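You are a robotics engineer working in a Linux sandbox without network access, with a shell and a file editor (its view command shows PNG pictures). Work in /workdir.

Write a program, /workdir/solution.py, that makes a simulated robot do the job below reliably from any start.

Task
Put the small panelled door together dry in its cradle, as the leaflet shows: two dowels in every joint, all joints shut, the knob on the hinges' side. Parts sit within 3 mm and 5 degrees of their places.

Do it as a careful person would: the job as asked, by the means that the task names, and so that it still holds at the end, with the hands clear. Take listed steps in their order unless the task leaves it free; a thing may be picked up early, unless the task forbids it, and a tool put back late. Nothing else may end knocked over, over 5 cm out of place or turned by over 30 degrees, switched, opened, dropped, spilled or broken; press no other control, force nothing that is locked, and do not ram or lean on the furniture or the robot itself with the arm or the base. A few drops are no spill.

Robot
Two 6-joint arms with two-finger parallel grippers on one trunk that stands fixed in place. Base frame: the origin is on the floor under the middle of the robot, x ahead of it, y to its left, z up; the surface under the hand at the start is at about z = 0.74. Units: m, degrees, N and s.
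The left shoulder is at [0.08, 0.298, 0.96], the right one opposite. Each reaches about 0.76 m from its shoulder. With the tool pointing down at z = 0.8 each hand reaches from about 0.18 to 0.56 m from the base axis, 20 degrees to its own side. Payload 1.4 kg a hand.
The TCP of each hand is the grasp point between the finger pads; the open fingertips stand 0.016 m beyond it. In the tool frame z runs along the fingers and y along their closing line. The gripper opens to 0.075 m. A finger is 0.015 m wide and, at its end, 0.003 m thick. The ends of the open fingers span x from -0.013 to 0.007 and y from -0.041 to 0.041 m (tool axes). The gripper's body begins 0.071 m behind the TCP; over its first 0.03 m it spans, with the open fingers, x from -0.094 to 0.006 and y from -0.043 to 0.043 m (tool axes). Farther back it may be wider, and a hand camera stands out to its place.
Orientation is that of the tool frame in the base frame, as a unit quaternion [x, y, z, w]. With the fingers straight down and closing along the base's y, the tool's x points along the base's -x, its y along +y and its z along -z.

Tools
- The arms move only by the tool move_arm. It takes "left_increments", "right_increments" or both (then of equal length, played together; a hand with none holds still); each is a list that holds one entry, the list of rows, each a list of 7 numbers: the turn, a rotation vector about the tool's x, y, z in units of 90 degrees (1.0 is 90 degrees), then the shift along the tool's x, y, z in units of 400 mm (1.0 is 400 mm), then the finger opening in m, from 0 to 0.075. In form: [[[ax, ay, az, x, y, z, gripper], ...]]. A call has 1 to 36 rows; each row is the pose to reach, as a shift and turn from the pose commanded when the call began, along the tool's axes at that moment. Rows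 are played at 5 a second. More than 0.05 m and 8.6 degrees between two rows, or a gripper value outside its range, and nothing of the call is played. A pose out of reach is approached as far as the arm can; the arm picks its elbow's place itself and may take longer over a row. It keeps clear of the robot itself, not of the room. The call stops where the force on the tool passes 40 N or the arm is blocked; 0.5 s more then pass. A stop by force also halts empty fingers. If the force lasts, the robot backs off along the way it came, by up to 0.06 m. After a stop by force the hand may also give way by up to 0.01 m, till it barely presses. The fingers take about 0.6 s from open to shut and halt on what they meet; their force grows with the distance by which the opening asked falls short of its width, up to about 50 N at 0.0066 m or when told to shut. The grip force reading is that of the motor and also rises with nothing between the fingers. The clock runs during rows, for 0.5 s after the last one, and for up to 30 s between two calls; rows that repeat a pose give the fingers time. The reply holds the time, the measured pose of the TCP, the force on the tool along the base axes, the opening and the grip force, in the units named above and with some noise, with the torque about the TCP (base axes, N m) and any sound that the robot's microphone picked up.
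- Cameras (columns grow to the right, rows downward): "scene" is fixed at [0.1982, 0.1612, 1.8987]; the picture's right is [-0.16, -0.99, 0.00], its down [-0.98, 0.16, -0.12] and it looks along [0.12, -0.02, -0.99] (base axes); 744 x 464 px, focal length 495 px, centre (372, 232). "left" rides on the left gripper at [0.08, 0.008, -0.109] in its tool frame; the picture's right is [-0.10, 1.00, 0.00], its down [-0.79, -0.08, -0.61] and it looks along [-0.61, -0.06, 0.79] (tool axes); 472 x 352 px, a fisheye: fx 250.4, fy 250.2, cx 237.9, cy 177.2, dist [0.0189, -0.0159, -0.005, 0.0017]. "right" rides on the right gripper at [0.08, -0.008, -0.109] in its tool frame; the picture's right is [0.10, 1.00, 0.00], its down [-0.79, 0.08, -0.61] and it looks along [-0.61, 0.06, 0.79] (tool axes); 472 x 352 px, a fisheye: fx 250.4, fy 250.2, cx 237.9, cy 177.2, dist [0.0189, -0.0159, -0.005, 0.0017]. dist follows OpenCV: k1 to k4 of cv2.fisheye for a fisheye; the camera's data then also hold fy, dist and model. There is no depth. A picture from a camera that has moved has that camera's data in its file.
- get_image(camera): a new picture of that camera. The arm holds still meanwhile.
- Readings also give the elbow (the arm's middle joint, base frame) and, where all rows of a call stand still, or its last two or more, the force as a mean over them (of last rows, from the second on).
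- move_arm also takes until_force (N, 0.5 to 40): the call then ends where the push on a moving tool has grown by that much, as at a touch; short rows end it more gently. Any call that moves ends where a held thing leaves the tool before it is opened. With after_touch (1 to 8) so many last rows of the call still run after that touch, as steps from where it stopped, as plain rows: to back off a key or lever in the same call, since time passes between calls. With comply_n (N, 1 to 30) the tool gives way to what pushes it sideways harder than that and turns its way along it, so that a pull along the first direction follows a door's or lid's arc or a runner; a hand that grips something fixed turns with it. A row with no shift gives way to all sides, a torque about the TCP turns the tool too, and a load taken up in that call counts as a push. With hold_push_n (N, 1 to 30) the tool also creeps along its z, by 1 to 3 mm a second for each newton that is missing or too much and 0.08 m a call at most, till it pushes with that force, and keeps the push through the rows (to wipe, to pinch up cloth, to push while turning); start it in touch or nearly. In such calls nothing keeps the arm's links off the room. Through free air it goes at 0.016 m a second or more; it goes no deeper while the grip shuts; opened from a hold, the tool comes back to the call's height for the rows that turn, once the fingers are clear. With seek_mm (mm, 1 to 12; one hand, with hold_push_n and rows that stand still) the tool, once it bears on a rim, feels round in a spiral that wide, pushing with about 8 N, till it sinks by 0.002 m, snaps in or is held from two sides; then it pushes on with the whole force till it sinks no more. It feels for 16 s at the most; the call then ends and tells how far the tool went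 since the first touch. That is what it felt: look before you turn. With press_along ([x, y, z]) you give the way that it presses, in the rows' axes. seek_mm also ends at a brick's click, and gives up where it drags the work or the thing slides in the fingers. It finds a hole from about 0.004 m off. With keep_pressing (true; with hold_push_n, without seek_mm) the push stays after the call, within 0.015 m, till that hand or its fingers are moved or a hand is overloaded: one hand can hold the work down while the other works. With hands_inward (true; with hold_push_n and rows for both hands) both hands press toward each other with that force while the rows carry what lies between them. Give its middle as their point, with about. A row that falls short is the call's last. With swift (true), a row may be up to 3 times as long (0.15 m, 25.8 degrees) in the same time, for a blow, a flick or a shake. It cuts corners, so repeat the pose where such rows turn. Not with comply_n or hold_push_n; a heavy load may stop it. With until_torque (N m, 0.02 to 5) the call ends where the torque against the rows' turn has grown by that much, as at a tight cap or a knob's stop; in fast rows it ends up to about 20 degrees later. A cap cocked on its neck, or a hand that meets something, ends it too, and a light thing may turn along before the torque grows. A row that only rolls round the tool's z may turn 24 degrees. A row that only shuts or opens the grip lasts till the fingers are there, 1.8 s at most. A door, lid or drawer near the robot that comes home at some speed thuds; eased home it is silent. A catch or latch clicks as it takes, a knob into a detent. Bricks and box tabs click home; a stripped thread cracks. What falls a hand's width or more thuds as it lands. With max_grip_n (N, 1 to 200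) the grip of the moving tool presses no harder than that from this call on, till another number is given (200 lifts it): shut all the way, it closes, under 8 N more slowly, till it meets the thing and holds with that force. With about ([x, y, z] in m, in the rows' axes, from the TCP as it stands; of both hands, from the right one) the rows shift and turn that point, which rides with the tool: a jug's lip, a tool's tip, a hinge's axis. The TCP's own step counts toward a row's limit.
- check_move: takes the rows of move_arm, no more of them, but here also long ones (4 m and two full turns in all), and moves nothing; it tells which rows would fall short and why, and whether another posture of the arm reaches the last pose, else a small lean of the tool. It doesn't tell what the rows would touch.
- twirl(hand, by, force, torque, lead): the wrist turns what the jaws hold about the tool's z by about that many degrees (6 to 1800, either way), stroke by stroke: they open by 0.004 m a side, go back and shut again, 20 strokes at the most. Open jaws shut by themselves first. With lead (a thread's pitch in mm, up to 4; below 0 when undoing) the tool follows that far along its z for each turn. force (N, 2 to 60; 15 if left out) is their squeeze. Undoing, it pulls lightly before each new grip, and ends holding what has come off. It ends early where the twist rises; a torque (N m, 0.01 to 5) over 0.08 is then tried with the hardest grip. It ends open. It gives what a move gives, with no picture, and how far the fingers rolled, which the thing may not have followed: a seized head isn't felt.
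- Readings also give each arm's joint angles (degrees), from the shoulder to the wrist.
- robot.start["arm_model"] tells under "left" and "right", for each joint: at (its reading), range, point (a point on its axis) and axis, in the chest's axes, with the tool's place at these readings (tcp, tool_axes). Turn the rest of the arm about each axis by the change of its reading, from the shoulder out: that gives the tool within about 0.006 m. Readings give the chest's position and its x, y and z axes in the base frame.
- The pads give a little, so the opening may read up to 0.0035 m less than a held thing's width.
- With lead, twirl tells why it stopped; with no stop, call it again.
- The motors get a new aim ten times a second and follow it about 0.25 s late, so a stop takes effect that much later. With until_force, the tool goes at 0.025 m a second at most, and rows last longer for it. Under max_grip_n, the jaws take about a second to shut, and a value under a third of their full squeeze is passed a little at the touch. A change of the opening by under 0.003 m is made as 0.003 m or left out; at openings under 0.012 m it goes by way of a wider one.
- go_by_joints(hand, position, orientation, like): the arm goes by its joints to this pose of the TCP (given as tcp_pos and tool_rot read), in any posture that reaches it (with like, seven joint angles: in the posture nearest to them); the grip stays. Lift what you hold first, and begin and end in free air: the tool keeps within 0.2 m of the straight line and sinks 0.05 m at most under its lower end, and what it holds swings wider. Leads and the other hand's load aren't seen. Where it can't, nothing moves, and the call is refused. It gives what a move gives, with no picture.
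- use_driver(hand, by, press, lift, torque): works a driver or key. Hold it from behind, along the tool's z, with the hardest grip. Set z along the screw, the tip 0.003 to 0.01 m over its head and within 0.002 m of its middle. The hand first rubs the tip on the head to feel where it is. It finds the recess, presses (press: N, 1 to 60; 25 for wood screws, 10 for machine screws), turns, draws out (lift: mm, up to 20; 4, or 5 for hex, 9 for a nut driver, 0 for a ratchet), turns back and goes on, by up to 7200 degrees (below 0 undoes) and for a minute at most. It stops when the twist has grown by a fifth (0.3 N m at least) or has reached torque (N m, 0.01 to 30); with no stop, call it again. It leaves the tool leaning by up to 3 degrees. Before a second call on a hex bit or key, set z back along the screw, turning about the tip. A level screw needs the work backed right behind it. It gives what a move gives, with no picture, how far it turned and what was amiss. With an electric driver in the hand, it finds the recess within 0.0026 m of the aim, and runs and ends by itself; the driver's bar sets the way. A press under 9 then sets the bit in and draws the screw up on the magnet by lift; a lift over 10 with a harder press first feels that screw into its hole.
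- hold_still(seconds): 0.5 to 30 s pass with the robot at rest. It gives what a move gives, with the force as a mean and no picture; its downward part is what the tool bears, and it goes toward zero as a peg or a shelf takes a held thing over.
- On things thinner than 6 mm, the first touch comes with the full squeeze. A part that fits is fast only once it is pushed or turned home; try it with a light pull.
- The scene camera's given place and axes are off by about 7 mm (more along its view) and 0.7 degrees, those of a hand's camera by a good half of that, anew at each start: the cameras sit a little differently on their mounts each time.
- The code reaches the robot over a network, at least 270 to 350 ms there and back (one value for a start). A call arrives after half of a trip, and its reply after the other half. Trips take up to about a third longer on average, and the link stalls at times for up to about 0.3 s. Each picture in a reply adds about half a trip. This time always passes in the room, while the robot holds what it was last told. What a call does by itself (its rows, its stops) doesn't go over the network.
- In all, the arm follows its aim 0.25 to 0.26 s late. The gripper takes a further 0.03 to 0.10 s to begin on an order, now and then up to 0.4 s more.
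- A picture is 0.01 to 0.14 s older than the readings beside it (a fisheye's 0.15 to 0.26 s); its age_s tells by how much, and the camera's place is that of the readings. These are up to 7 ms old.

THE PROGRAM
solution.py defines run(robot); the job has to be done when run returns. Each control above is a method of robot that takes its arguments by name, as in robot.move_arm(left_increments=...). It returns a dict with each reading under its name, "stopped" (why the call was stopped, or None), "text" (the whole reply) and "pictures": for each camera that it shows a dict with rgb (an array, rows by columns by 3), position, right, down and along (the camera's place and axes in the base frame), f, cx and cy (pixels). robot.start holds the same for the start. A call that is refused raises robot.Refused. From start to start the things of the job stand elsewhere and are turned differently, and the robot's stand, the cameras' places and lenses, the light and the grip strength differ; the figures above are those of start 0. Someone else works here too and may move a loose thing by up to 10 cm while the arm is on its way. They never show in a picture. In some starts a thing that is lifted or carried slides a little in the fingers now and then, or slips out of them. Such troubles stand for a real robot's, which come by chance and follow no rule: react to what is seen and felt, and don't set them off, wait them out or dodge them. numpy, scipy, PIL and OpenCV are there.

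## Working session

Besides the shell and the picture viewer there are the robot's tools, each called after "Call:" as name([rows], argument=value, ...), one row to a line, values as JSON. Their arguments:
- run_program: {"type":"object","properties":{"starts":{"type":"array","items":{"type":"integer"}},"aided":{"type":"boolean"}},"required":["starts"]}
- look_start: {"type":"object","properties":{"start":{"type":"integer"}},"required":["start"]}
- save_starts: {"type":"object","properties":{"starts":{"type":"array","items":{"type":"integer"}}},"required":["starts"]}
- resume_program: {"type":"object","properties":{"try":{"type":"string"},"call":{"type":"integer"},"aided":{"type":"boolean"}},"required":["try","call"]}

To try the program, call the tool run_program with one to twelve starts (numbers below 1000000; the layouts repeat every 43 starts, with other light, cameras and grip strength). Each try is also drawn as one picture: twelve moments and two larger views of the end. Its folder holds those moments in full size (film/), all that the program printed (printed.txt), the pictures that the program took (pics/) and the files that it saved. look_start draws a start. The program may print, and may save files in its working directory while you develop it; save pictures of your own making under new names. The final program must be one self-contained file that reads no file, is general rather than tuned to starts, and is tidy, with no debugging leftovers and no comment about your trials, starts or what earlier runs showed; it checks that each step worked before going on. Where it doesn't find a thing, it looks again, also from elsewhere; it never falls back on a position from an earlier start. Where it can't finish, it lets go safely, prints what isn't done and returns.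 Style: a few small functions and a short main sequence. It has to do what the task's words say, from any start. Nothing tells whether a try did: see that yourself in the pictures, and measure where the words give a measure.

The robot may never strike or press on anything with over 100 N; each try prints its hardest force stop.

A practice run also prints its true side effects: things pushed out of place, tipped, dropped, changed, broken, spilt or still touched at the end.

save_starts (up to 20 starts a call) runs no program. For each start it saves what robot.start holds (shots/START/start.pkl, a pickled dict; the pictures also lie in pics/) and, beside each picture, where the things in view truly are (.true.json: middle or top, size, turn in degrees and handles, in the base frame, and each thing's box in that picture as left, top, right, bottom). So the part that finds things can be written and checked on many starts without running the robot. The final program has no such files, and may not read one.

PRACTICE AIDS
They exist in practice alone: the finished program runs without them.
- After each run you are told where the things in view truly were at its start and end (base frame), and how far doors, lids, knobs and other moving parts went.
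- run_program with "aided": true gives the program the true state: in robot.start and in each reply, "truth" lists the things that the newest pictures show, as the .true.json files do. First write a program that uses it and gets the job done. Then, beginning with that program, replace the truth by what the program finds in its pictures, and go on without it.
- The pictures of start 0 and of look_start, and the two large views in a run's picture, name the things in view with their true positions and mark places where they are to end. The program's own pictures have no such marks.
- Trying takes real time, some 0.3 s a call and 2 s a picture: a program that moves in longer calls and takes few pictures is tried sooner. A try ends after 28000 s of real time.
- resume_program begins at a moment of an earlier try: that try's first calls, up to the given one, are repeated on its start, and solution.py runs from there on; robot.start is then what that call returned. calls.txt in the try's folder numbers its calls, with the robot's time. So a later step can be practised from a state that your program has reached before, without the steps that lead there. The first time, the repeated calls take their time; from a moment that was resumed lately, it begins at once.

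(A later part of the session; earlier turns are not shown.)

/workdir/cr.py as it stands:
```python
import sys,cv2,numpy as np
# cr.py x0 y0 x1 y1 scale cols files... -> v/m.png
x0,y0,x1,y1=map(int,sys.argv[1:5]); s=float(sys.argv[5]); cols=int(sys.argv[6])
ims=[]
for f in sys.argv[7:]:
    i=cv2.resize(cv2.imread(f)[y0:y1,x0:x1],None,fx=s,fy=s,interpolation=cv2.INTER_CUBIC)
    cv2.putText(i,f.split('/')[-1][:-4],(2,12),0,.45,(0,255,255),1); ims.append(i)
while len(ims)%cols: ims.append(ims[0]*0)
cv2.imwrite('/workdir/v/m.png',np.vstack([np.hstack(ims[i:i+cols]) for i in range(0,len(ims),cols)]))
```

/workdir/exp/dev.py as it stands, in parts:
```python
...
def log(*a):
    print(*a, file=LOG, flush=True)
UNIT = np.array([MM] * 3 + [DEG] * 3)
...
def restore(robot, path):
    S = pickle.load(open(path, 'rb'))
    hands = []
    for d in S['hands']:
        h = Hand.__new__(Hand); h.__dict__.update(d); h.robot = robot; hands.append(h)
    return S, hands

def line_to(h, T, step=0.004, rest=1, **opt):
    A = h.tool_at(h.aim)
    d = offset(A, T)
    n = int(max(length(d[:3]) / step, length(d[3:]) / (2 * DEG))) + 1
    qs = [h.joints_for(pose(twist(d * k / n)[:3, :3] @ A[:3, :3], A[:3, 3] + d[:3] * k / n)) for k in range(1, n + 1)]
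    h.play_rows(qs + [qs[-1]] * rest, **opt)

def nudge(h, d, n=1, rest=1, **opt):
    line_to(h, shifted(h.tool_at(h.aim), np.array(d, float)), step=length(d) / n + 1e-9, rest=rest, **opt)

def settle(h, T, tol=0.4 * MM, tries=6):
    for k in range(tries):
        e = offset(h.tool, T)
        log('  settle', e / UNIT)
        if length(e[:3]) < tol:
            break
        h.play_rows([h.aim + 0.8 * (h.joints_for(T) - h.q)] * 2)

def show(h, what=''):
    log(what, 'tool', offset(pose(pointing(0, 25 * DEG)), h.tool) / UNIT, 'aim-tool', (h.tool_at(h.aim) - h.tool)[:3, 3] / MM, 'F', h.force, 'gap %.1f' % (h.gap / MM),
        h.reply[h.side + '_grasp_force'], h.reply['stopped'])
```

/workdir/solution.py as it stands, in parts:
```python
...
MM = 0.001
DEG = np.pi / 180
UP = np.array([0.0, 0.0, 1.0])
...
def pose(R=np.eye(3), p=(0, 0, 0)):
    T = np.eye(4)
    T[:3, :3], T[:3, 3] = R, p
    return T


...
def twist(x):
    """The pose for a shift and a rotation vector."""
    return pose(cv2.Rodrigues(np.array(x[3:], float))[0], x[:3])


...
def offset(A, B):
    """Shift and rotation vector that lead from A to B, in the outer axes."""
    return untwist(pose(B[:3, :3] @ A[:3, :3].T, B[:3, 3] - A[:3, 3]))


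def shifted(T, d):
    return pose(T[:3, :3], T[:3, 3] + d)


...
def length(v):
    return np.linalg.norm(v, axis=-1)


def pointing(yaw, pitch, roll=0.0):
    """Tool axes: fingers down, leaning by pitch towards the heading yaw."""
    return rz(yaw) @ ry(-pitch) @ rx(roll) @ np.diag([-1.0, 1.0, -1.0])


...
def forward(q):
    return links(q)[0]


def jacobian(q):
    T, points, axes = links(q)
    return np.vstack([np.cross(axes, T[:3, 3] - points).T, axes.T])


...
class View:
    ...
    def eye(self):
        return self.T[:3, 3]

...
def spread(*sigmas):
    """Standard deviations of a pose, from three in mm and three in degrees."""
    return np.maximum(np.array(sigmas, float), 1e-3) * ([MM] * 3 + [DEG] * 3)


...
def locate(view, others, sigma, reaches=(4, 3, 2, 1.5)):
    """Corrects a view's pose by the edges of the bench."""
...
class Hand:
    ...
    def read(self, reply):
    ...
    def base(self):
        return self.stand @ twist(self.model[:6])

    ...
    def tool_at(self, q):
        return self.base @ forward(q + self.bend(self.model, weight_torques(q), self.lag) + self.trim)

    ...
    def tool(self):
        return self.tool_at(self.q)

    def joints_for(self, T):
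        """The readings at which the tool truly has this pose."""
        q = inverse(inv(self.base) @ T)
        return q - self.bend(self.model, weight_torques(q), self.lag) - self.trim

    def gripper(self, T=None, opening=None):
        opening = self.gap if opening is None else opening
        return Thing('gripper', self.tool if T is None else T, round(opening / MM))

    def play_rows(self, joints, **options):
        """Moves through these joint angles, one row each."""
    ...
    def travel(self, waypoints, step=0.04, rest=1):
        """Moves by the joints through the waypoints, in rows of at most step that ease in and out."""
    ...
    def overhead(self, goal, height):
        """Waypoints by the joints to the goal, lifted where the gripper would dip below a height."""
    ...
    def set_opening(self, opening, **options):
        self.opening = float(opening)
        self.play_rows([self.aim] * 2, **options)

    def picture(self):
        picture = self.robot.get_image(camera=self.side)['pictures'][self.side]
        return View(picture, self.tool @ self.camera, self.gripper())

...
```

View /workdir/v/m.png

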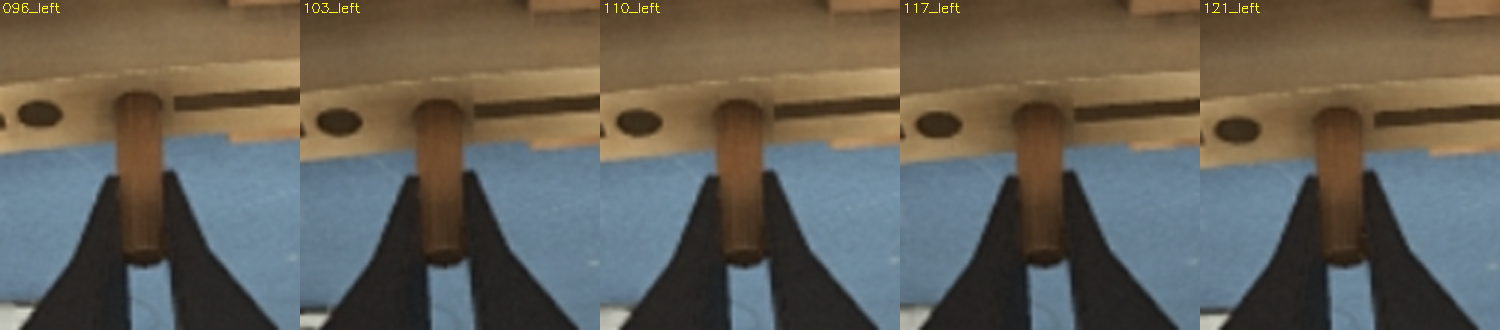

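```bash
cd /workdir; cat >> exp/dev.py <<'E'

def save_state(hands, **more):
    pickle.dump(dict(hands=[{k: v for k, v in h.__dict__.items() if k not in ('robot', 'reply')} for h in hands], **more), open('state.pkl', 'wb'))
def view_dict(v):
    return dict(rgb=v.rgb, T=v.T, focal=v.focal, centre=v.centre, fisheye=v.fisheye, gripper=v.gripper and (v.gripper.T, v.gripper.opening))
E
cat > exp/e6.py <<'E'

def run(robot):
    S, (L, R) = restore(robot, '/workdir/runs/012_start0/state.pkl')
    L.read(robot.hold_still(seconds=0.5)); show(L)
    T0 = L.tool
    nudge(L, -0.02 * UP, 16, rest=3); show(L)
    L.picture()
    L.set_opening(0.02); show(L, 'open')
    L.picture()
    nudge(L, 0.045 * UP, 8, rest=3); show(L, 'up')
    L.picture()
    L.set_opening(0.0); show(L, 'shut')
    Rt = pointing(0, 25 * DEG)
    P = pose(Rt, np.array([0.0005, 0.011, 0.088]) - Rt @ (0.003, 0, 0.016))
    line_to(L, P); settle(L, P, 0.6 * MM); L.picture()
    for f in (5, 10, 15, 20, 25, 30):
        r = robot.move_arm(left_increments=[[[0, 0, 0, 0, 0, 0, 0.0]] * 20], hold_push_n=f, press_along=list(-L.tool[2, :3]))
        L.read(r); show(L, 'push %d' % f); log('    ', r['left_mean force'], r['left_torque'])
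        v = L.picture()
        fit = locate(v, [], spread(4, 4, 4, 1, 1, 1), (8, 6, 4, 3, 2, 1.5)); log('     locate', fit.support, offset(pose(Rt), v.gripper.T) / UNIT)
E
cat src/[a-w]_*.py exp/dev.py exp/e6.py > solution.py
```

```text
(no output)
```

Call:
resume_program(try="012_start0", call=65)

```text
start 0: the program ran to its end; ended at 193 s after 28 calls; force stops 0; side effects: door stile is still touched; picture: runs/015_start0/film.png
truly, at the start (base frame, m): knob stile middle [0.335, -0.048, 0.762], turned -89.0 degrees; end rail middle [0.374, 0.313, 0.795], turned -98.0 degrees; twin-grooved rail middle [0.335, 0.171, 0.795], turned 97.0 degrees; end rail middle [0.413, 0.66, 0.795], turned -166.0 degrees; plywood door panel middle [0.315, 0.563, 0.806], turned -69.0 degrees; plywood door panel middle [0.357, 0.45, 0.806], turned -69.0 degrees; fluted dowel middle [0.255, 0.01, 0.76], turned 90.0 degrees; fluted dowel middle [0.267, 0.124, 0.76], turned 43.0 degrees; fluted dowel middle [0.36, 0.123, 0.76], turned -177.0 degrees; fluted dowel middle [0.588, -0.182, 0.76], turned 179.0 degrees; fluted dowel middle [0.458, -0.045, 0.76], turned 120.0 degrees; fluted dowel middle [0.395, 0.084, 0.76], turned -167.0 degrees; fluted dowel middle [0.375, 0.195, 0.76], turned -150.0 degrees; fluted dowel middle [0.265, 0.047, 0.76], turned 160.0 degrees; fluted dowel middle [0.42, 0.004, 0.76], turned 122.0 degrees; fluted dowel middle [0.32, -0.271, 0.76], turned -129.0 degrees
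truly, at the end (base frame, m): knob stile middle [0.335, -0.048, 0.762], turned -89.0 degrees; twin-grooved rail middle [0.335, 0.171, 0.795], turned 97.0 degrees; end rail middle [0.413, 0.66, 0.795], turned -166.0 degrees; plywood door panel middle [0.315, 0.563, 0.806], turned -69.0 degrees; plywood door panel middle [0.357, 0.45, 0.806], turned -69.0 degrees; fluted dowel middle [0.588, -0.182, 0.76], turned 179.0 degrees; fluted dowel middle [0.458, -0.045, 0.76], turned 120.0 degrees; fluted dowel middle [0.42, 0.004, 0.76], turned 122.0 degrees; fluted dowel middle [0.32, -0.271, 0.76], turned -129.0 degrees; fluted dowel middle [0.488, 0.231, 0.8], turned -48.0 degrees; fluted dowel middle [0.388, -0.226, 0.76], turned -106.0 degrees; hinge stile middle [0.495, 0.22, 0.762], turned -90.0 degrees; dowel holder middle [0.515, -0.105, 0.751], turned -90.0 degrees; slotted block middle [0.336, 0.506, 0.754], turned -69.0 degrees; wide top board middle [0.317, -0.677, 0.764], turned -90.0 degrees; leaflet middle [0.758, -0.043, 0.873], turned -97.0 degrees
```

```bash
cd /workdir; cat runs/015_start0/log.txt | grep -v '^right\|^chest'; python3 cr.py 190 70 290 200 3 5 $(ls runs/015_start0/pics/*left.png | tail -10)
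```

```text
 tool [-4.71 10.86 93.67 -0.12 -0.04  0.04] aim-tool [ 0.46 -0.39  0.44] F [-1.8  0.1  0. ] gap 8.5 50.1 None
 tool [-3.87 10.69 80.68 -0.25 -0.49  0.04] aim-tool [-0.63  0.04 -6.6 ] F [-0.5 -0.2  3.5] gap 8.5 50.0 None
open tool [-3.97 10.63 80.68 -0.25 -0.49  0.04] aim-tool [-0.53  0.14 -6.6 ] F [-0.5 -0.3  0.6] gap 20.4 0.0 None
up tool [ -6.83  11.67 114.53  -0.11   0.41   0.05] aim-tool [ 2.36 -0.99  4.48] F [ 0.3 -0.2 -1.4] gap 20.4 0.0 None
shut tool [ -6.03  11.32 115.13  -0.13   0.3    0.05] aim-tool [ 1.56 -0.59  3.89] F [ 0.2  0.2 -0.9] gap 0.0 38.5 None
  settle [-0.12 -0.24 -2.83  0.23  0.37 -0.05]
  settle [ 0.58 -0.34  1.08  0.03 -0.11 -0.15]
  settle [ 0.44 -0.26  0.88  0.03 -0.1  -0.15]
  settle [ 0.44 -0.34  0.88  0.03 -0.1  -0.16]
  settle [ 0.49 -0.18  0.67 -0.03 -0.1   0.06]
  settle [ 0.38 -0.17  0.67 -0.03 -0.09  0.06]
push 5 tool [ 6.37  9.01 78.18 -0.21 -1.98 -0.05] aim-tool [-9.12  1.19 26.35] F [ 0.1 -0.1  1.2] gap 0.0 38.4 None
     [-0.62, 0.32, 3.2] [0.0, -0.06, 0.0]
     locate 0.7138730682061549 [ 7.47  9.73 78.24  0.01 -2.17 -0.14]
push 10 tool [ 6.47  8.12 61.34 -0.2  -2.13 -0.16] aim-tool [-9.22  2.06 43.2 ] F [-3.4  1.  11.4] gap 0.0 38.7 None
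     [-2.08, 1.0, 8.92] [0.01, 0.09, -0.01]
     locate 0.8247223107267914 [ 7.54  9.56 62.15 -0.03 -2.48 -0.18]
push 15 tool [ 8.85  7.48 60.21 -0.07 -2.93 -0.21] aim-tool [-11.6    2.68  44.33] F [-5.7  1.3 16.5] gap 0.0 38.7 None
     [-5.01, 1.27, 15.86] [0.04, 0.16, -0.01]
     locate 0.8324959976124423 [ 9.87  9.01 62.09  0.23 -3.26 -0.17]
push 20 tool [32.3   3.68 20.21 -0.46 -7.88  0.02] aim-tool [-35.05   6.52  84.33] F [-6.7  1.5 21.5] gap 0.0 39.0 None
     [-3.88, 1.64, 15.0] [0.02, 0.38, -0.11]
     locate 0.2978050730308565 [35.99  5.29 20.75 -0.11 -9.04  1.03]
push 25 tool [32.44  3.65 19.21 -0.49 -7.89 -0.05] aim-tool [-35.16   6.73  85.34] F [-11.7   3.4  28.1] gap 0.0 38.3 None
     [-10.32, 3.02, 26.72] [0.0, 0.35, -0.1]
     locate 0.3454139830021376 [25.16  4.01 21.91 -0.   -8.95  0.52]
push 30 tool [30.26  3.77 14.01 -0.22 -7.42 -0.04] aim-tool [-33.01   6.41  90.53] F [-14.3   3.4  32.9] gap 0.0 38.1 None
     [-13.32, 3.56, 31.63] [-0.06, 0.4, -0.05]
     locate 0.20236938444176159 [31.07  1.39 14.59 -1.74 -7.73 -1.52]
```

View /workdir/v/m.png

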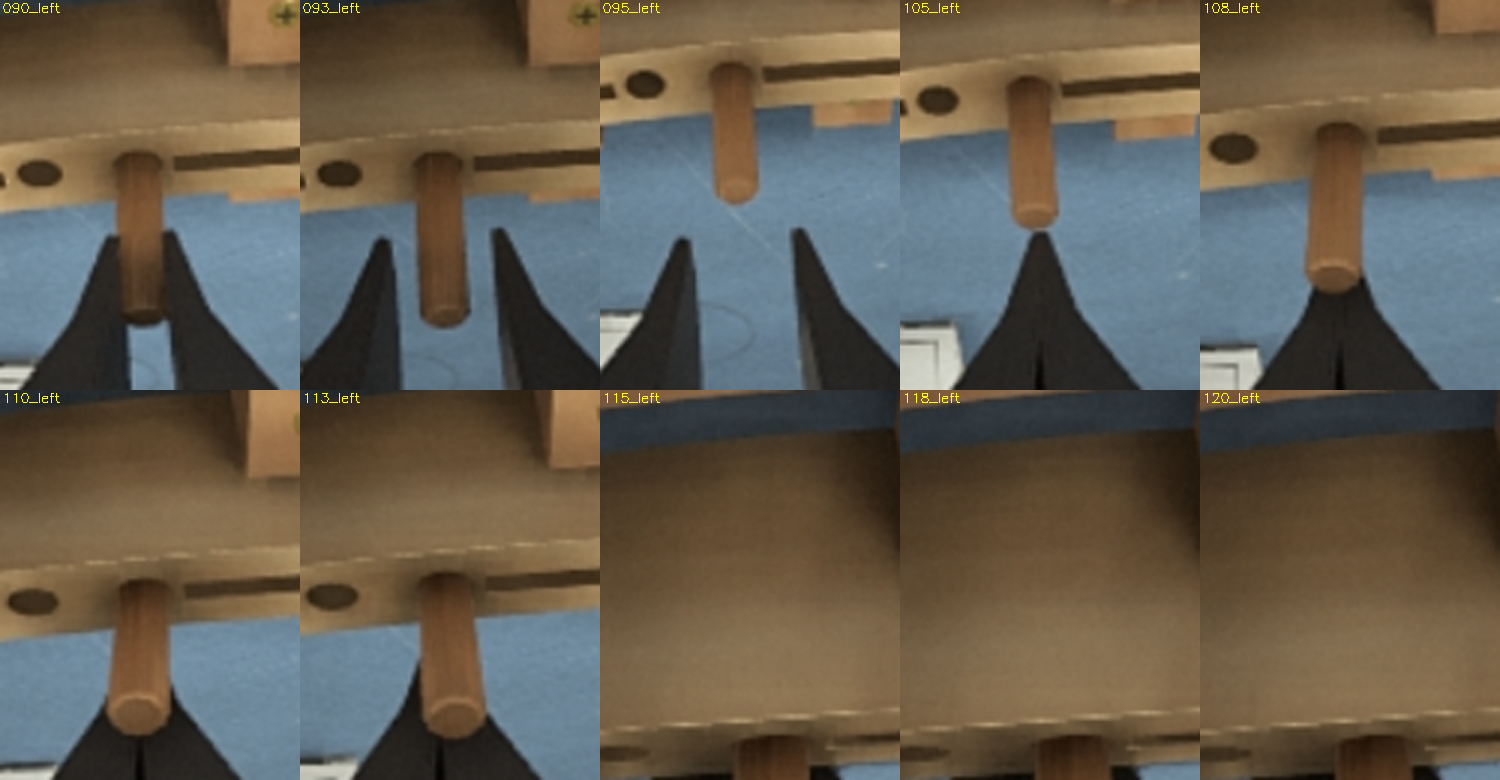

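```bash
cd /workdir; cat > exp/e7.py <<'E'

def run(robot):
    S, (L, R) = restore(robot, '/workdir/runs/009_start0/state.pkl')
    Rt = pointing(0, 25 * DEG)
    G = pose(Rt, np.array([-0.031, 0.045, 0.016]) - Rt @ (0.003, 0, 0.016))
    L.opening = 0.04
    L.travel(L.overhead(L.joints_for(shifted(G, 0.16 * UP)), 0.165))
    line_to(L, shifted(G, 0.03 * UP), step=0.02); settle(L, shifted(G, 0.03 * UP), 1 * MM)
    line_to(L, G); settle(L, G, 1 * MM)
    L.picture()
    L.set_opening(0.0); show(L)
    q0, r0 = L.aim, L.q
    data = []
    for j, amp in enumerate([2.5, 3, 3, 4, 4, 8]):
        for a in (0.5, 1, 0, -0.5, -1, 0):
            q = q0 + np.eye(6)[j] * a * amp * DEG
            L.play_rows([(L.aim + q) / 2] + [q] * 4)
            F = np.r_[L.reply.get('left_mean force', L.force), L.reply['left_torque']]
            tau = jacobian(L.q).T @ F
            log(j, a, 'lag', (L.aim - L.q) / DEG, 'moved', (L.q - r0) / DEG, 'tau', tau, F)
            data.append((L.aim, L.q, F))
    L.picture()
    pickle.dump(data, open('d.pkl', 'wb'))
E
cat src/[a-w]_*.py exp/dev.py exp/e7.py > solution.py
```

```text
(no output)
```

Call:
resume_program(try="009_start0", call=41)

```text
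start 0: the program ran to its end; ended at 183 s after 46 calls; force stops 0; side effects: none; picture: runs/016_start0/film.png
truly, at the start (base frame, m): knob stile middle [0.335, -0.048, 0.762], turned -89.0 degrees; end rail middle [0.374, 0.313, 0.795], turned -98.0 degrees; twin-grooved rail middle [0.335, 0.171, 0.795], turned 97.0 degrees; end rail middle [0.413, 0.66, 0.795], turned -166.0 degrees; plywood door panel middle [0.315, 0.563, 0.806], turned -69.0 degrees; plywood door panel middle [0.357, 0.45, 0.806], turned -69.0 degrees; fluted dowel middle [0.255, 0.01, 0.76], turned 90.0 degrees; fluted dowel middle [0.267, 0.124, 0.76], turned 43.0 degrees; fluted dowel middle [0.36, 0.123, 0.76], turned -177.0 degrees; fluted dowel middle [0.588, -0.182, 0.76], turned 179.0 degrees; fluted dowel middle [0.458, -0.045, 0.76], turned 120.0 degrees; fluted dowel middle [0.395, 0.084, 0.76], turned -167.0 degrees; fluted dowel middle [0.375, 0.195, 0.76], turned -150.0 degrees; fluted dowel middle [0.265, 0.047, 0.76], turned 160.0 degrees; fluted dowel middle [0.42, 0.004, 0.76], turned 122.0 degrees; fluted dowel middle [0.32, -0.271, 0.76], turned -129.0 degrees
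truly, at the end (base frame, m): knob stile middle [0.335, -0.048, 0.762], turned -89.0 degrees; end rail middle [0.374, 0.313, 0.795], turned -98.0 degrees; twin-grooved rail middle [0.335, 0.171, 0.795], turned 97.0 degrees; end rail middle [0.413, 0.66, 0.795], turned -166.0 degrees; plywood door panel middle [0.315, 0.563, 0.806], turned -69.0 degrees; plywood door panel middle [0.357, 0.45, 0.806], turned -69.0 degrees; fluted dowel middle [0.36, 0.123, 0.76], turned -177.0 degrees; fluted dowel middle [0.588, -0.182, 0.76], turned 179.0 degrees; fluted dowel middle [0.458, -0.045, 0.76], turned 120.0 degrees; fluted dowel middle [0.395, 0.084, 0.76], turned -167.0 degrees; fluted dowel middle [0.375, 0.195, 0.76], turned -150.0 degrees; fluted dowel middle [0.42, 0.004, 0.76], turned 122.0 degrees; fluted dowel middle [0.32, -0.271, 0.76], turned -129.0 degrees; fluted dowel middle [0.594, 0.194, 0.76], turned -54.0 degrees; fluted dowel middle [0.388, -0.226, 0.76], turned -106.0 degrees; hinge stile middle [0.495, 0.22, 0.762], turned -90.0 degrees
```

```bash
cd /workdir; cat runs/016_start0/log.txt | grep -v '^right\|^chest\|settle' | sed 's/  */ /g'
```

```text
 tool [-34.79 45. 32.4 -0.09 -0.24 0.02] aim-tool [-1.19 -0.07 -3.25] F [-0.6 0.5 0.6] gap 23.9 50.2 None
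0 0.5 lag [ 0.9 0.5 0.03 -0.2 0.14 0.01] moved [ 0.25 0.05 -0.1 0.17 0.04 -0.02] tau [-1.58 -0.3 0.48 0.33 -0.03 0.06] [-2.79 -4.22 1.6 0.69 -0.2 0.2 ]
0 1 lag [ 1.94 0.43 0.05 -0.14 0.32 0.06] moved [ 0.46 0.11 -0.11 0.11 -0.13 -0.08] tau [-2.71 -0.3 0.7 0.4 -0.18 0.04] [-3.86 -7.01 1.71 1.03 -0.35 0.22]
0 0 lag [-0.07 0.46 0.12 -0.34 0.3 -0.07] moved [-0.03 0.08 -0.18 0.31 -0.12 0.06] tau [ 0.11 -0.56 0.16 0.05 -0.05 0.01] [-2.2 0.5 1.59 -0.12 -0.36 -0.01]
0 -0.5 lag [-1.16 0.45 0.11 -0.3 0.39 -0.01] moved [-0.19 0.09 -0.17 0.28 -0.21 -0. ] tau [ 1.58 -0.75 -0.15 -0. 0.09 -0.03] [-1.02 4.34 2.15 -0.62 -0.13 -0.12]
0 -1 lag [-2.08 0.46 -0. -0.13 -0.07 -0.13] moved [-0.52 0.08 -0.06 0.1 0.25 0.11] tau [ 2.86 -0.03 0.12 0.12 0.19 0.05] [ 0.17 7.42 0.41 -1.09 0.13 -0.12]
0 0 lag [-0.01 0.5 -0. -0.18 -0.07 -0.04] moved [-0.09 0.04 -0.06 0.15 0.25 0.03] tau [-0.1 -0.17 -0.09 -0.02 -0.02 0.08] [-0.1 -0.43 0.46 0.02 -0.01 0.08]
1 0.5 lag [-0.03 1.79 0.12 -0.2 -0.05 -0.03] moved [-0.07 0.25 -0.18 0.17 0.23 0.01] tau [ 0.18 -2.67 -0.86 -0.04 -0.08 -0.02] [-3.21 0.88 7.84 -0.16 -0.28 -0.06]
1 1 lag [-0.12 3.12 0.29 -0.45 -0.02 -0.07] moved [ 0.02 0.42 -0.35 0.42 0.2 0.05] tau [-0.04 -3.57 0.07 0.66 -0.13 -0. ] [-8.76 0.69 12.03 -0.11 -0.63 -0.02]
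1 0 lag [-0.09 0.37 0.31 -0.61 -0.04 -0.09] moved [-0.02 0.17 -0.38 0.59 0.23 0.08] tau [-0.22 -0.35 -0.42 0.05 -0.01 0.06] [ 1.14 -0.81 1.46 0.12 0.42 0.07]
1 -0.5 lag [-0.05 -0.92 0.11 -0.35 0.06 -0.03] moved [-0.05 -0.04 -0.17 0.33 0.12 0.02] tau [-0.04 1.35 -0.11 -0.23 0. -0.01] [ 3.79 -0.38 -4.42 0.03 0.37 -0.02]
1 -1 lag [-0.12 -2.21 -0.23 0.1 0.04 -0.08] moved [ 0.02 -0.25 0.16 -0.13 0.15 0.06] tau [-0.08 2.28 -0.08 -0.47 0.01 0.06] [ 5.67 -0.78 -7.84 0.03 0.34 0.04]
1 0 lag [-0.2 0.57 -0.28 0.26 0.08 -0.01] moved [ 0.1 -0.03 0.22 -0.29 0.1 -0. ] tau [-0.28 -0.92 -0.52 -0.12 0. 0.13] [-0.33 -1.08 2.51 0.14 -0.02 0.16]
2 0.5 lag [-0.04 0.77 0.63 1.01 0.01 -0.04] moved [-0.06 -0.23 0.8 -1.03 0.18 0.03] tau [ 0.1 -1.28 -0.92 -0.27 -0.13 0.03] [ 0.39 0.33 3.28 -0.17 0.05 -0.05]
2 1 lag [-0.17 1.08 1.33 2.08 -0.01 -0.02] moved [ 0.07 -0.54 1.6 -2.11 0.19 0.01] tau [-0.14 -2.46 -2.08 -0.79 0.1 0.04] [ 1.62 -0.74 5.61 0.2 -0.02 0.1 ]
2 0 lag [ 0.06 0.8 -0.86 1.09 -0.02 -0.01] moved [-0.16 -0.26 0.8 -1.11 0.2 -0. ] tau [ 0.2 -0.29 1.11 0.53 -0.01 0. ] [-5.02 0.93 1.87 -0.13 -0.52 0. ]
2 -0.5 lag [-0.1 0.34 -1.07 -0.68 0.07 -0.11] moved [-0. 0.2 -0.49 0.66 0.11 0.09] tau [-0.02 1.08 2.36 1.12 -0.14 -0.05] [-6.14 0.7 -0.84 -0.18 -0.38 -0.09]
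2 -1 lag [ 0.01 -0.05 -1.48 -2.19 0.12 -0.1 ] moved [-0.11 0.59 -1.59 2.17 0.06 0.09] tau [ 0.28 1.79 1.8 0.8 -0.1 -0.04] [-2.09 1.12 -3.4 -0.24 0.1 -0.1 ]
2 0 lag [-0.04 0.25 0.64 -1.03 0.07 -0.16] moved [-0.06 0.3 -0.71 1. 0.12 0.15] tau [ 0.24 -1.49 -1.33 -0.61 -0.07 0.01] [ 1.12 0.63 2.93 -0.19 -0.16 -0.05]
3 0.5 lag [-0.01 0.25 0.64 0.86 0.09 -0.08] moved [-0.09 0.29 -0.7 1.12 0.1 0.07] tau [ 0.13 -0.19 -0.49 -0.04 0.07 0.03] [1.78 0.06 0.75 0.05 0.42 0.04]
3 1 lag [ 0.01 0.3 0.53 2.93 0.08 -0.1 ] moved [-0.11 0.24 -0.59 1.05 0.1 0.09] tau [ 0.18 -0.42 -1.22 -0.67 -0.01 -0.01] [ 3.39 0.29 -0.27 -0.09 0.11 -0.05]
3 0 lag [-0.08 0.35 0.34 -0.6 0.2 -0.03] moved [-0.02 0.19 -0.4 0.57 -0.02 0.02] tau [ 0.03 -0.55 -0.41 0.02 -0.01 0.02] [0.51 0.01 1.88 0. 0.26 0.01]
3 -0.5 lag [ 0.03 0.37 0.3 -2.47 0.15 -0.13] moved [-0.13 0.18 -0.37 0.44 0.04 0.12] tau [ 0.15 -0.83 0.24 0.42 -0.02 0.02] [-2.57 0.58 3.53 -0.07 0.04 0.01]
3 -1 lag [ 0.01 0.35 0.36 -4.48 0.15 -0.11] moved [-0.11 0.19 -0.42 0.45 0.03 0.1 ] tau [ 0. -0.94 -0.28 0.36 -0.07 0.04] [-0.45 0.04 4.02 -0.02 0.52 0. ]
3 0 lag [-0.03 0.4 0.24 -0.44 0.17 -0.08] moved [-0.07 0.14 -0.3 0.41 0.01 0.06] tau [ 0.16 -0.85 -0.7 -0.2 0.01 0.02] [ 0.67 0.32 2.16 -0.04 0.1 0.01]
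4 0.5 lag [-0.07 0.36 0.23 -0.4 1.94 -0.11] moved [-0.03 0.18 -0.29 0.38 0.24 0.09] tau [-0.04 -0.31 0.02 0.03 -0.27 0.07] [-0.91 0.09 0.95 -0.28 -0.1 -0.05]
4 1 lag [-0.03 0.43 0.11 -0.22 3.8 -0.12] moved [-0.07 0.12 -0.17 0.19 0.38 0.1 ] tau [ 0.02 -0.68 -0.8 -0.25 -0.56 0.04] [ 1.53 0.53 1.59 -0.6 0.25 -0.24]
4 0 lag [-0.02 0.44 0.07 -0.18 0.02 -0.17] moved [-0.08 0.1 -0.13 0.15 0.16 0.16] tau [ 0.01 -0.51 -0.51 0. -0.07 0.01] [ 1.08 0.01 1.8 -0.05 0.38 -0.03]
4 -0.5 lag [-0.12 0.38 0.18 -0.33 -1.57 -0.05] moved [ 0.02 0.17 -0.24 0.31 -0.25 0.03] tau [-0.04 -0.45 0.03 0.23 0.22 0.03] [-0.95 -0.36 1.99 0.28 0.12 0.14]
4 -1 lag [ 0.02 0.43 0.08 -0.28 -3.49 -0.09] moved [-0.12 0.12 -0.15 0.25 -0.33 0.07] tau [ 0.19 -0.34 0.4 0.31 0.49 -0. ] [-2.23 0.09 1.71 0.46 -0.14 0.23]
4 0 lag [-0.18 0.51 -0. -0.17 0.2 -0.05] moved [ 0.08 0.03 -0.06 0.14 -0.02 0.04] tau [-0.03 -0.16 0.22 0.12 0.06 0.08] [-1.28 -0.25 0.72 0.07 -0.13 0.11]
5 0.5 lag [-0.14 0.51 -0. -0.17 0.13 3.68] moved [ 0.04 0.03 -0.06 0.14 0.05 0.3 ] tau [-0.07 -0.45 0.04 0.17 0.06 -0.55] [-0.99 1.17 1.8 0.12 0.03 -0.5 ]
5 1 lag [-0.09 0.46 0.05 -0.16 0.19 7.5 ] moved [-0.01 0.08 -0.11 0.13 -0.01 0.49] tau [ 0.11 -0.41 -0.62 -0.19 0.08 -1.15] [ 1.72 2.9 0.93 0.09 0.22 -1.11]
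5 0 lag [-0.1 0.49 0.04 -0.2 0.03 -0.21] moved [-0. 0.05 -0.1 0.17 0.15 0.2 ] tau [-0.05 -0.12 0.45 0.35 0.01 -0.01] [-1.8 0.01 1.21 0.04 0. 0.01]
5 -0.5 lag [-0.07 0.47 0.04 -0.18 0.07 -4.02] moved [-0.03 0.07 -0.11 0.16 0.12 0.01] tau [-0.05 -0.33 0.33 0.28 -0.04 0.62] [-2.03 -1.46 1.63 -0.03 -0.06 0.6 ]
5 -1 lag [ 0. 0.42 0.23 -0.46 0.04 -7.61] moved [-0.11 0.13 -0.3 0.44 0.15 -0.4 ] tau [-0.19 -0.62 -0.5 -0.07 -0.13 1.24] [ 0.32 -3.42 1.82 -0.07 0.19 1.17]
5 0 lag [ 0.02 0.37 0.18 -0.32 0.04 -0.1 ] moved [-0.12 0.18 -0.24 0.29 0.15 0.09] tau [-0.21 -0.48 -0.02 0. -0.19 -0.16] [-1.22 0.12 1.34 -0.11 -0.19 -0.22]
```

```bash
cd /workdir; cat >> exp/dev.py <<'E'

STIFF = np.array([80, 80, 80, 10, 10, 10.])
def lean(h, q, point, force):
    """joint offsets that push with this force at this point (bench frame)"""
    R = h.base[:3, :3]
    T = h.tool_at(q)
    return jacobian(q).T @ np.r_[R.T @ force, R.T @ np.cross(point - T[:3, 3], force)] / STIFF
def ramp(h, q, n=2, rest=3, **opt):
    d = offset(forward(h.aim), forward(q))
    n = max(n, int(length(d[:3]) / 0.02) + 1, int(length(d[3:]) / (4 * DEG)) + 1)
    h.play_rows(list(np.linspace(h.aim, q, n + 1)[1:]) + [q] * rest, **opt)
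E
cat > exp/e8.py <<'E'

def run(robot):
    S, (L, R) = restore(robot, '/workdir/runs/012_start0/state.pkl')
    L.read(robot.hold_still(seconds=0.5)); show(L)
    nudge(L, -0.016 * UP, 16, rest=3); show(L)
    T0 = L.tool
    T0[:3, :3] = pointing(0, 25 * DEG)
    try:
      for k, f in enumerate([2, 3, 4, 5, 6, 7, 8, 9, 10, 11, 12, 13, 14, 15, 16, 18, 20, 22, 24, 26, 28, 30]):
        goal = T0.copy(); goal[2, 3] = L.tool[2, 3] - 0.001
        q = L.joints_for(goal)
        ramp(L, q + lean(L, q, np.array([0, .011, .045]), -f * UP)); show(L, f)
        log('          ', L.reply['left_mean force'], L.reply['left_torque'])
        if k % 3 == 0: 
            v = L.picture()
            fit = locate(v, [], spread(4, 4, 4, 1, 1, 1), (8, 6, 4, 3, 2, 1.5)); log('     locate', fit.support, offset(T0, v.gripper.T)[3:] / DEG, v.gripper.at / MM)
    except Trouble as e:
        log(e, L.reply['text'])
    L.picture()
E
cat src/[a-w]_*.py exp/dev.py exp/e8.py > solution.py
```

```text
(no output)
```

Call:
resume_program(try="012_start0", call=65)

```text
start 0: the program ran to its end; ended at 189 s after 33 calls; force stops 0; side effects: door stile is still touched; door dowel is still touched; picture: runs/017_start0/film.png
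truly, at the start (base frame, m): knob stile middle [0.335, -0.048, 0.762], turned -89.0 degrees; end rail middle [0.374, 0.313, 0.795], turned -98.0 degrees; twin-grooved rail middle [0.335, 0.171, 0.795], turned 97.0 degrees; end rail middle [0.413, 0.66, 0.795], turned -166.0 degrees; plywood door panel middle [0.315, 0.563, 0.806], turned -69.0 degrees; plywood door panel middle [0.357, 0.45, 0.806], turned -69.0 degrees; fluted dowel middle [0.255, 0.01, 0.76], turned 90.0 degrees; fluted dowel middle [0.267, 0.124, 0.76], turned 43.0 degrees; fluted dowel middle [0.36, 0.123, 0.76], turned -177.0 degrees; fluted dowel middle [0.588, -0.182, 0.76], turned 179.0 degrees; fluted dowel middle [0.458, -0.045, 0.76], turned 120.0 degrees; fluted dowel middle [0.395, 0.084, 0.76], turned -167.0 degrees; fluted dowel middle [0.375, 0.195, 0.76], turned -150.0 degrees; fluted dowel middle [0.265, 0.047, 0.76], turned 160.0 degrees; fluted dowel middle [0.42, 0.004, 0.76], turned 122.0 degrees; fluted dowel middle [0.32, -0.271, 0.76], turned -129.0 degrees
truly, at the end (base frame, m): knob stile middle [0.335, -0.048, 0.762], turned -89.0 degrees; end rail middle [0.374, 0.313, 0.795], turned -98.0 degrees; twin-grooved rail middle [0.335, 0.171, 0.795], turned 97.0 degrees; end rail middle [0.413, 0.66, 0.795], turned -166.0 degrees; plywood door panel middle [0.315, 0.563, 0.806], turned -69.0 degrees; plywood door panel middle [0.357, 0.45, 0.806], turned -69.0 degrees; fluted dowel middle [0.36, 0.123, 0.76], turned -177.0 degrees; fluted dowel middle [0.588, -0.182, 0.76], turned 179.0 degrees; fluted dowel middle [0.458, -0.045, 0.76], turned 120.0 degrees; fluted dowel middle [0.395, 0.084, 0.76], turned -167.0 degrees; fluted dowel middle [0.375, 0.195, 0.76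], turned -150.0 degrees; fluted dowel middle [0.42, 0.004, 0.76], turned 122.0 degrees; fluted dowel middle [0.32, -0.271, 0.76], turned -129.0 degrees; fluted dowel middle [0.495, 0.231, 0.785], turned -50.0 degrees; fluted dowel middle [0.388, -0.226, 0.76], turned -106.0 degrees; hinge stile middle [0.495, 0.22, 0.762], turned -90.0 degrees
```

```bash
cd /workdir; cat runs/017_start0/log.txt | grep -v '^right\|^chest\|settle' | sed 's/  */ /g'; python3 cr.py 190 90 290 200 2.5 5 $(ls runs/017_start0/pics/*left.png | tail -9)
```

```text
 tool [-4.71 10.86 93.67 -0.12 -0.04 0.04] aim-tool [ 0.46 -0.39 0.44] F [-1.8 0.1 0. ] gap 8.5 50.1 None
 tool [-4.55 10.69 81.7 -0.23 -0.28 0.04] aim-tool [ 0.07 0.13 -3.61] F [ 0.1 -0.3 1.1] gap 8.5 50.0 None
2 tool [-4.85 10.78 81.39 -0.23 -0.28 0.04] aim-tool [-7.31 1.29 -7.86] F [-0.9 -1.1 1.4] gap 8.5 50.0 None
 [-0.88, 0.01, 1.17] [-0.01, -0.02, -0.01]
 locate 0.7979956658673902 [-0.12 -0.47 0.05] [-3.97 11.12 81.31]
3 tool [-3.99 10.74 80.57 -0.2 -0.07 0.14] aim-tool [-11.8 1.79 -10.75] F [-0.3 0.2 1.5] gap 8.5 50.1 None
 [-1.0, 0.22, 1.9] [0.0, 0.02, -0.03]
4 tool [-4.5 10.79 80.09 -0.13 -0.25 0.08] aim-tool [-15.48 2.56 -14.56] F [0.9 0.9 4.4] gap 8.5 49.8 None
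 [0.59, -0.14, 4.1] [0.01, 0.01, -0.01]
5 tool [-4.17 10.99 79.86 -0.12 -0.16 0.08] aim-tool [-19.36 3.01 -18.01] F [-1.1 -0.5 4.7] gap 8.5 49.9 None
 [-1.61, 0.08, 4.49] [0.0, -0.05, 0.01]
 locate 0.8101407654223389 [ 0.05 -0.47 0.04] [-3.35 10.9 80.4 ]
6 tool [-4.78 10.96 79.13 -0.12 -0.12 0.08] aim-tool [-22.88 3.87 -20.81] F [0.9 0.2 5.6] gap 8.5 49.9 None
 [-0.45, -0.01, 5.57] [0.0, -0.02, 0.03]
7 tool [-4.79 11.11 79.04 -0.12 -0.12 0.08] aim-tool [-26.72 4.31 -24.59] F [0.8 0.3 6.7] gap 8.5 49.8 None
 [0.63, 0.08, 6.85] [0.01, 0.01, -0.03]
8 tool [-4.98 10.88 77.93 -0.14 -0.26 0.08] aim-tool [-30.48 5.34 -26.7 ] F [ 1. -0.3 7.9] gap 8.5 50.0 None
 [1.03, 0.01, 7.21] [0.01, 0.02, -0.01]
 locate 0.8137541950081361 [ 0.04 -0.62 0.03] [-3.44 10.86 79.05]
9 tool [-5.09 11.14 76.39 -0.03 -0.03 0.1 ] aim-tool [-34.34 5.7 -29.25] F [0.3 0.5 7.1] gap 8.5 50.0 None
 [-0.62, 0.16, 7.4] [-0.02, -0.02, -0.02]
10 tool [-5.34 10.96 75.88 -0.01 -0.01 0.03] aim-tool [-38.29 6.73 -33.21] F [-0.5 -0.1 10.6] gap 8.5 49.7 None
 [-0.72, -0.07, 10.48] [0.01, -0.06, -0.04]
11 tool [-5.36 11.16 75.7 -0.02 0.07 0.1 ] aim-tool [-42.23 7.05 -36.42] F [ 0. -0.1 10.9] gap 8.5 50.0 None
 [-0.33, -0.2, 11.86] [0.03, -0.05, -0.03]
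 locate 0.7997102494560071 [ 0.08 -0.56 0.03] [-3.42 10.83 77.56]
12 tool [-5.42 10.92 75.46 0.09 0.16 0.13] aim-tool [-46.16 8.31 -39.15] F [ 0.2 0.3 12.2] gap 8.5 49.8 None
 [-0.17, 0.17, 11.86] [0.01, -0.03, -0.02]
13 tool [-5.62 11.25 75.17 0.12 0.4 0.13] aim-tool [-50.17 8.43 -41.85] F [ 0.4 -0.1 12.7] gap 8.5 49.9 None
 [0.56, -0.24, 12.66] [0.0, -0.03, 0.0]
14 tool [-6.8 11.62 73.02 0.14 0.31 0.06] aim-tool [-53.31 8.83 -42.66] F [-1.2 0.8 11.8] gap 8.5 49.7 None
 [0.35, -0.13, 12.58] [0.02, -0.09, 0.0]
 locate 0.2932585073666672 [-0.05 -0.53 1.15] [-10.26 11.49 75.31]
15 tool [-6.81 12.07 71.94 0.16 0.44 0.07] aim-tool [-57.51 9.07 -46.25] F [-0.7 -0.1 14.3] gap 8.5 50.4 None
 [-0.73, -0.08, 15.15] [-0.01, -0.08, -0.02]
16 tool [-6.91 11.98 71.62 0.15 0.31 0.07] aim-tool [-61.65 10.03 -49.51] F [-0.4 0.4 16.9] gap 8.5 50.1 None
 [0.55, -0.21, 17.1] [-0.01, -0.03, -0.02]
18 tool [-7.02 12.04 70.62 0.2 0.62 0.14] aim-tool [-69.79 11.29 -53.65] F [ 0.2 0.5 17.5] gap 8.5 50.6 None
 [-0.76, -0.24, 17.91] [0.04, -0.04, -0.05]
 locate 0.27578055723250366 [ 0.18 0. -0.14] [-11.83 10.75 74.16]
20 tool [-8.18 12.2 68.9 0.31 0.67 0.16] aim-tool [-77.45 12.85 -57.42] F [ 0.2 -0.1 19.9] gap 8.5 50.1 None
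 [0.21, -0.45, 19.7] [0.05, -0.04, -0.01]
22 tool [-9.91 12.83 63.06 0.42 1.12 -0.01] aim-tool [-84.37 13.71 -57.49] F [ 0.7 -0.7 18.7] gap 8.5 50.2 None
 [1.64, -0.6, 19.26] [0.03, -0.11, -0.01]
24 tool [-10.2 13.16 56.71 0.56 1.24 0. ] aim-tool [-93.4 14.75 -60.54] F [ 0.3 -0.5 22.4] gap 8.5 49.6 None
 [0.8, -0.47, 21.18] [0.0, -0.1, -0.01]
 locate 0.2582571140651045 [ 1.04 -0.09 0.53] [-11.36 13.04 58.03]
26 tool [-11.78 13.61 52.74 0.57 1.48 0.08] aim-tool [-101.27 16.07 -66.07] F [ 0.4 -0.2 24.8] gap 8.5 50.4 None
 [0.85, -0.82, 24.72] [0.0, -0.11, 0.0]
28 tool [-12.34 13.52 50.98 0.68 1.7 0.02] aim-tool [-109.97 17.88 -71.29] F [-0.4 -1.4 28.9] gap 8.5 49.8 None
 [-1.4, -0.11, 29.58] [-0.04, -0.11, -0.02]
30 tool [-12.74 13.93 50.57 0.79 1.6 0.05] aim-tool [-118.65 18.97 -75.54] F [-1. -0.5 30.8] gap 8.5 50.4 None
 [-1.55, 0.14, 32.07] [-0.01, -0.07, -0.03]
 locate 0.11654866552199745 [1.76 1.99 0.06] [-17.52 11.01 54.86]
```

View /workdir/v/m.png

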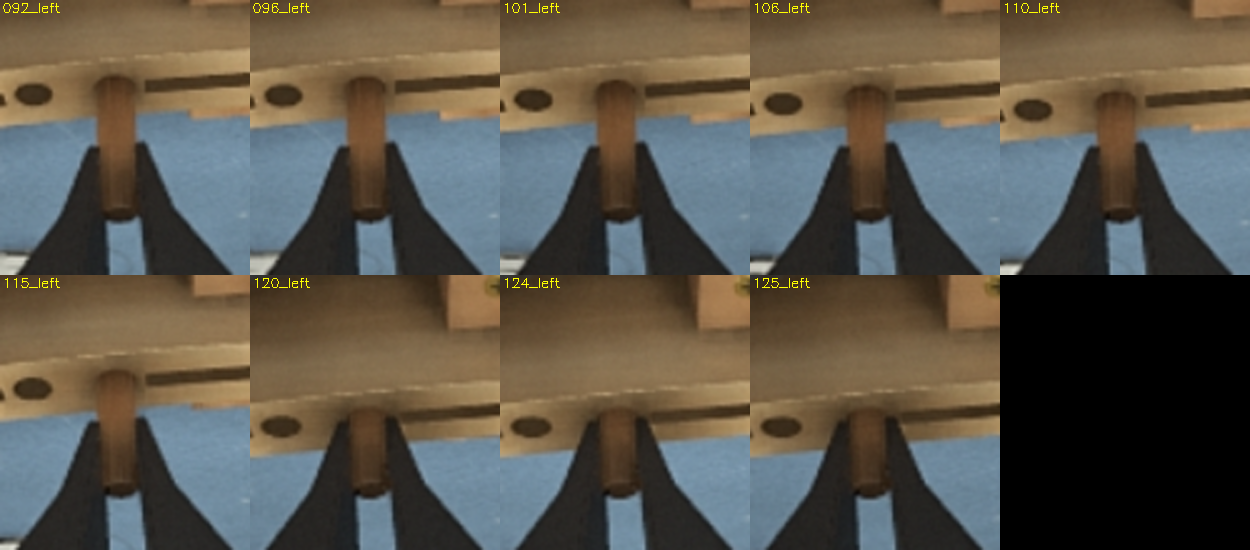

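```bash
cd /workdir; cat > exp/e9.py <<'E'

def turned(T, point, rv):
    return pose(p=point) @ twist(np.r_[0, 0, 0, rv]) @ pose(p=-np.array(point)) @ T

def run(robot):
    S, (L, R) = restore(robot, '/workdir/runs/012_start0/state.pkl')
    L.read(robot.hold_still(seconds=0.5)); show(L)
    nudge(L, -0.016 * UP, 16, rest=3); show(L)
    T0 = L.tool
    T0[:3, :3] = pointing(0, 25 * DEG)
    P = np.array([0, .011, .045])
    try:
      for k, f in enumerate([4, 4, 6, 6, 6, 8, 8, 8, 8, 10, 10, 10]):
        goal = T0.copy(); goal[2, 3] = L.tool[2, 3] - 0.001
        def cmd(a):
            q = L.joints_for(turned(goal, P, a * DEG * UP))
            return q + lean(L, q, P, -f * UP)
        ramp(L, cmd(0), rest=0)
        L.play_rows([cmd(a) for a in (3, 6, 3, 0, -3, -6, -3, 0, 0, 0)]); show(L, f)
        if L.tool[2, 3] < 0.065: break
      L.picture()
      for f in (4, 0, -2, -4, -6, -8, -10, -12, -14, -16, -18, -20, -22):
        goal = T0.copy(); goal[2, 3] = L.tool[2, 3]
        q = L.joints_for(goal)
        ramp(L, q + lean(L, q, P, -f * UP)); show(L, f)
        if L.tool[2, 3] > 0.078: break
    except Trouble as e:
        log(e, L.reply['text'])
    L.picture()
E
cat src/[a-w]_*.py exp/dev.py exp/e9.py > solution.py
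```

```text
(no output)
```

Call:
resume_program(try="012_start0", call=65)

```text
start 0: the program ran to its end; ended at 203 s after 33 calls; force stops 0; side effects: door dowel is still touched; picture: runs/018_start0/film.png
truly, at the start (base frame, m): knob stile middle [0.335, -0.048, 0.762], turned -89.0 degrees; end rail middle [0.374, 0.313, 0.795], turned -98.0 degrees; twin-grooved rail middle [0.335, 0.171, 0.795], turned 97.0 degrees; end rail middle [0.413, 0.66, 0.795], turned -166.0 degrees; plywood door panel middle [0.315, 0.563, 0.806], turned -69.0 degrees; plywood door panel middle [0.357, 0.45, 0.806], turned -69.0 degrees; fluted dowel middle [0.255, 0.01, 0.76], turned 90.0 degrees; fluted dowel middle [0.267, 0.124, 0.76], turned 43.0 degrees; fluted dowel middle [0.36, 0.123, 0.76], turned -177.0 degrees; fluted dowel middle [0.588, -0.182, 0.76], turned 179.0 degrees; fluted dowel middle [0.458, -0.045, 0.76], turned 120.0 degrees; fluted dowel middle [0.395, 0.084, 0.76], turned -167.0 degrees; fluted dowel middle [0.375, 0.195, 0.76], turned -150.0 degrees; fluted dowel middle [0.265, 0.047, 0.76], turned 160.0 degrees; fluted dowel middle [0.42, 0.004, 0.76], turned 122.0 degrees; fluted dowel middle [0.32, -0.271, 0.76], turned -129.0 degrees
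truly, at the end (base frame, m): knob stile middle [0.335, -0.048, 0.762], turned -89.0 degrees; end rail middle [0.374, 0.313, 0.795], turned -98.0 degrees; twin-grooved rail middle [0.335, 0.171, 0.795], turned 97.0 degrees; end rail middle [0.413, 0.66, 0.795], turned -166.0 degrees; plywood door panel middle [0.315, 0.563, 0.806], turned -69.0 degrees; plywood door panel middle [0.357, 0.45, 0.806], turned -69.0 degrees; fluted dowel middle [0.36, 0.123, 0.76], turned -177.0 degrees; fluted dowel middle [0.588, -0.182, 0.76], turned 179.0 degrees; fluted dowel middle [0.458, -0.045, 0.76], turned 120.0 degrees; fluted dowel middle [0.395, 0.084, 0.76], turned -167.0 degrees; fluted dowel middle [0.375, 0.195, 0.76], turned -150.0 degrees; fluted dowel middle [0.42, 0.004, 0.76], turned 122.0 degrees; fluted dowel middle [0.32, -0.271, 0.76], turned -129.0 degrees; fluted dowel middle [0.495, 0.23, 0.799], turned -49.0 degrees; fluted dowel middle [0.388, -0.226, 0.76], turned -106.0 degrees; hinge stile middle [0.495, 0.219, 0.769], turned -90.0 degrees
```

```bash
cd /workdir; cat runs/018_start0/log.txt | grep -v '^right\|^chest\|settle' | sed 's/  */ /g'
```

```text
 tool [-4.71 10.86 93.67 -0.12 -0.04 0.04] aim-tool [ 0.46 -0.39 0.44] F [-1.8 0.1 0. ] gap 8.5 50.1 None
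 tool [-4.55 10.69 81.7 -0.23 -0.28 0.04] aim-tool [ 0.07 0.13 -3.61] F [ 0.1 -0.3 1.1] gap 8.5 50.0 None
4 tool [-4.36 10.9 79.44 0.05 -0.02 -0.66] aim-tool [-15.6 2.3 -12.75] F [-0.1 0. 2.1] gap 8.5 50.1 None
4 tool [-4.26 11.17 78.32 -0.1 -0.14 -0.43] aim-tool [-15.53 2.41 -13.83] F [-0.1 -0.3 3. ] gap 8.5 49.7 None
6 tool [-4.44 10.73 76.75 -0.03 -0.02 -0.51] aim-tool [-23.18 4.05 -19.93] F [ 1.8 -0.1 4.8] gap 8.5 50.1 None
6 tool [-4.54 10.83 75.72 -0.2 -0.02 -0.54] aim-tool [-23.12 3.93 -20.42] F [0.4 0.4 6.6] gap 8.5 50.1 None
6 tool [-4.72 10.23 74.95 -0.06 -0.12 -0.77] aim-tool [-22.97 4.57 -20.69] F [0.4 0.6 5.6] gap 8.5 49.8 None
8 tool [-4.87 10.9 73.92 0.15 0.06 -0.59] aim-tool [-30.76 5.39 -26.64] F [0.4 0.1 7.1] gap 8.5 50.1 None
8 tool [-5.11 11.15 73.08 0.17 -0.02 -0.85] aim-tool [-30.65 4.96 -26.84] F [0.1 0.4 8.1] gap 8.5 49.9 None
8 tool [-4.97 11.24 72.77 -0.05 0.07 -0.66] aim-tool [-30.71 5.02 -27.32] F [ 0.6 -0.4 8.3] gap 8.5 50.0 None
8 tool [-5.1 10.72 71.98 0.01 0.09 -0.74] aim-tool [-30.68 5.48 -26.85] F [-0.4 0.2 7.8] gap 8.5 49.4 None
10 tool [-5.4 11.12 70.88 0.01 0.09 -0.65] aim-tool [-38.42 6.55 -32.48] F [1.8 0.7 9.5] gap 8.5 49.6 None
10 tool [-5.04 10.88 69.83 0.14 0.2 -0.74] aim-tool [-38.8 6.64 -32.5 ] F [ 0.4 0.4 10.3] gap 8.5 49.7 None
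10 tool [-5.13 10.83 69.19 0.39 0.29 -0.78] aim-tool [-38.72 6.88 -32.87] F [0.6 0. 9.3] gap 8.5 49.4 None
4 tool [-4.21 10.62 70.12 0.28 0.09 -0.64] aim-tool [-15.87 2.91 -14.8 ] F [-2. 0.5 6.1] gap 8.5 50.0 None
0 tool [-4.1 9.93 71.12 0.17 -0.14 -0.56] aim-tool [-0.67 0.92 -1.12] F [-0.4 0.8 0.4] gap 8.5 50.0 None
-2 tool [-3.65 10.45 71.31 0.15 -0.25 -0.48] aim-tool [ 6.36 -1.28 7.06] F [-2.9 1.4 -1.4] gap 8.5 49.5 None
-4 tool [-2.56 9.93 73.55 0.13 -0.3 -0.46] aim-tool [12.79 -1.7 12.64] F [ 0.4 0.3 -2.7] gap 8.5 49.7 None
-6 tool [-2.39 10.22 78.48 -0.02 -0.64 -0.38] aim-tool [19.45 -3.24 17.74] F [-0.7 0.3 -3.2] gap 8.5 50.0 None
```

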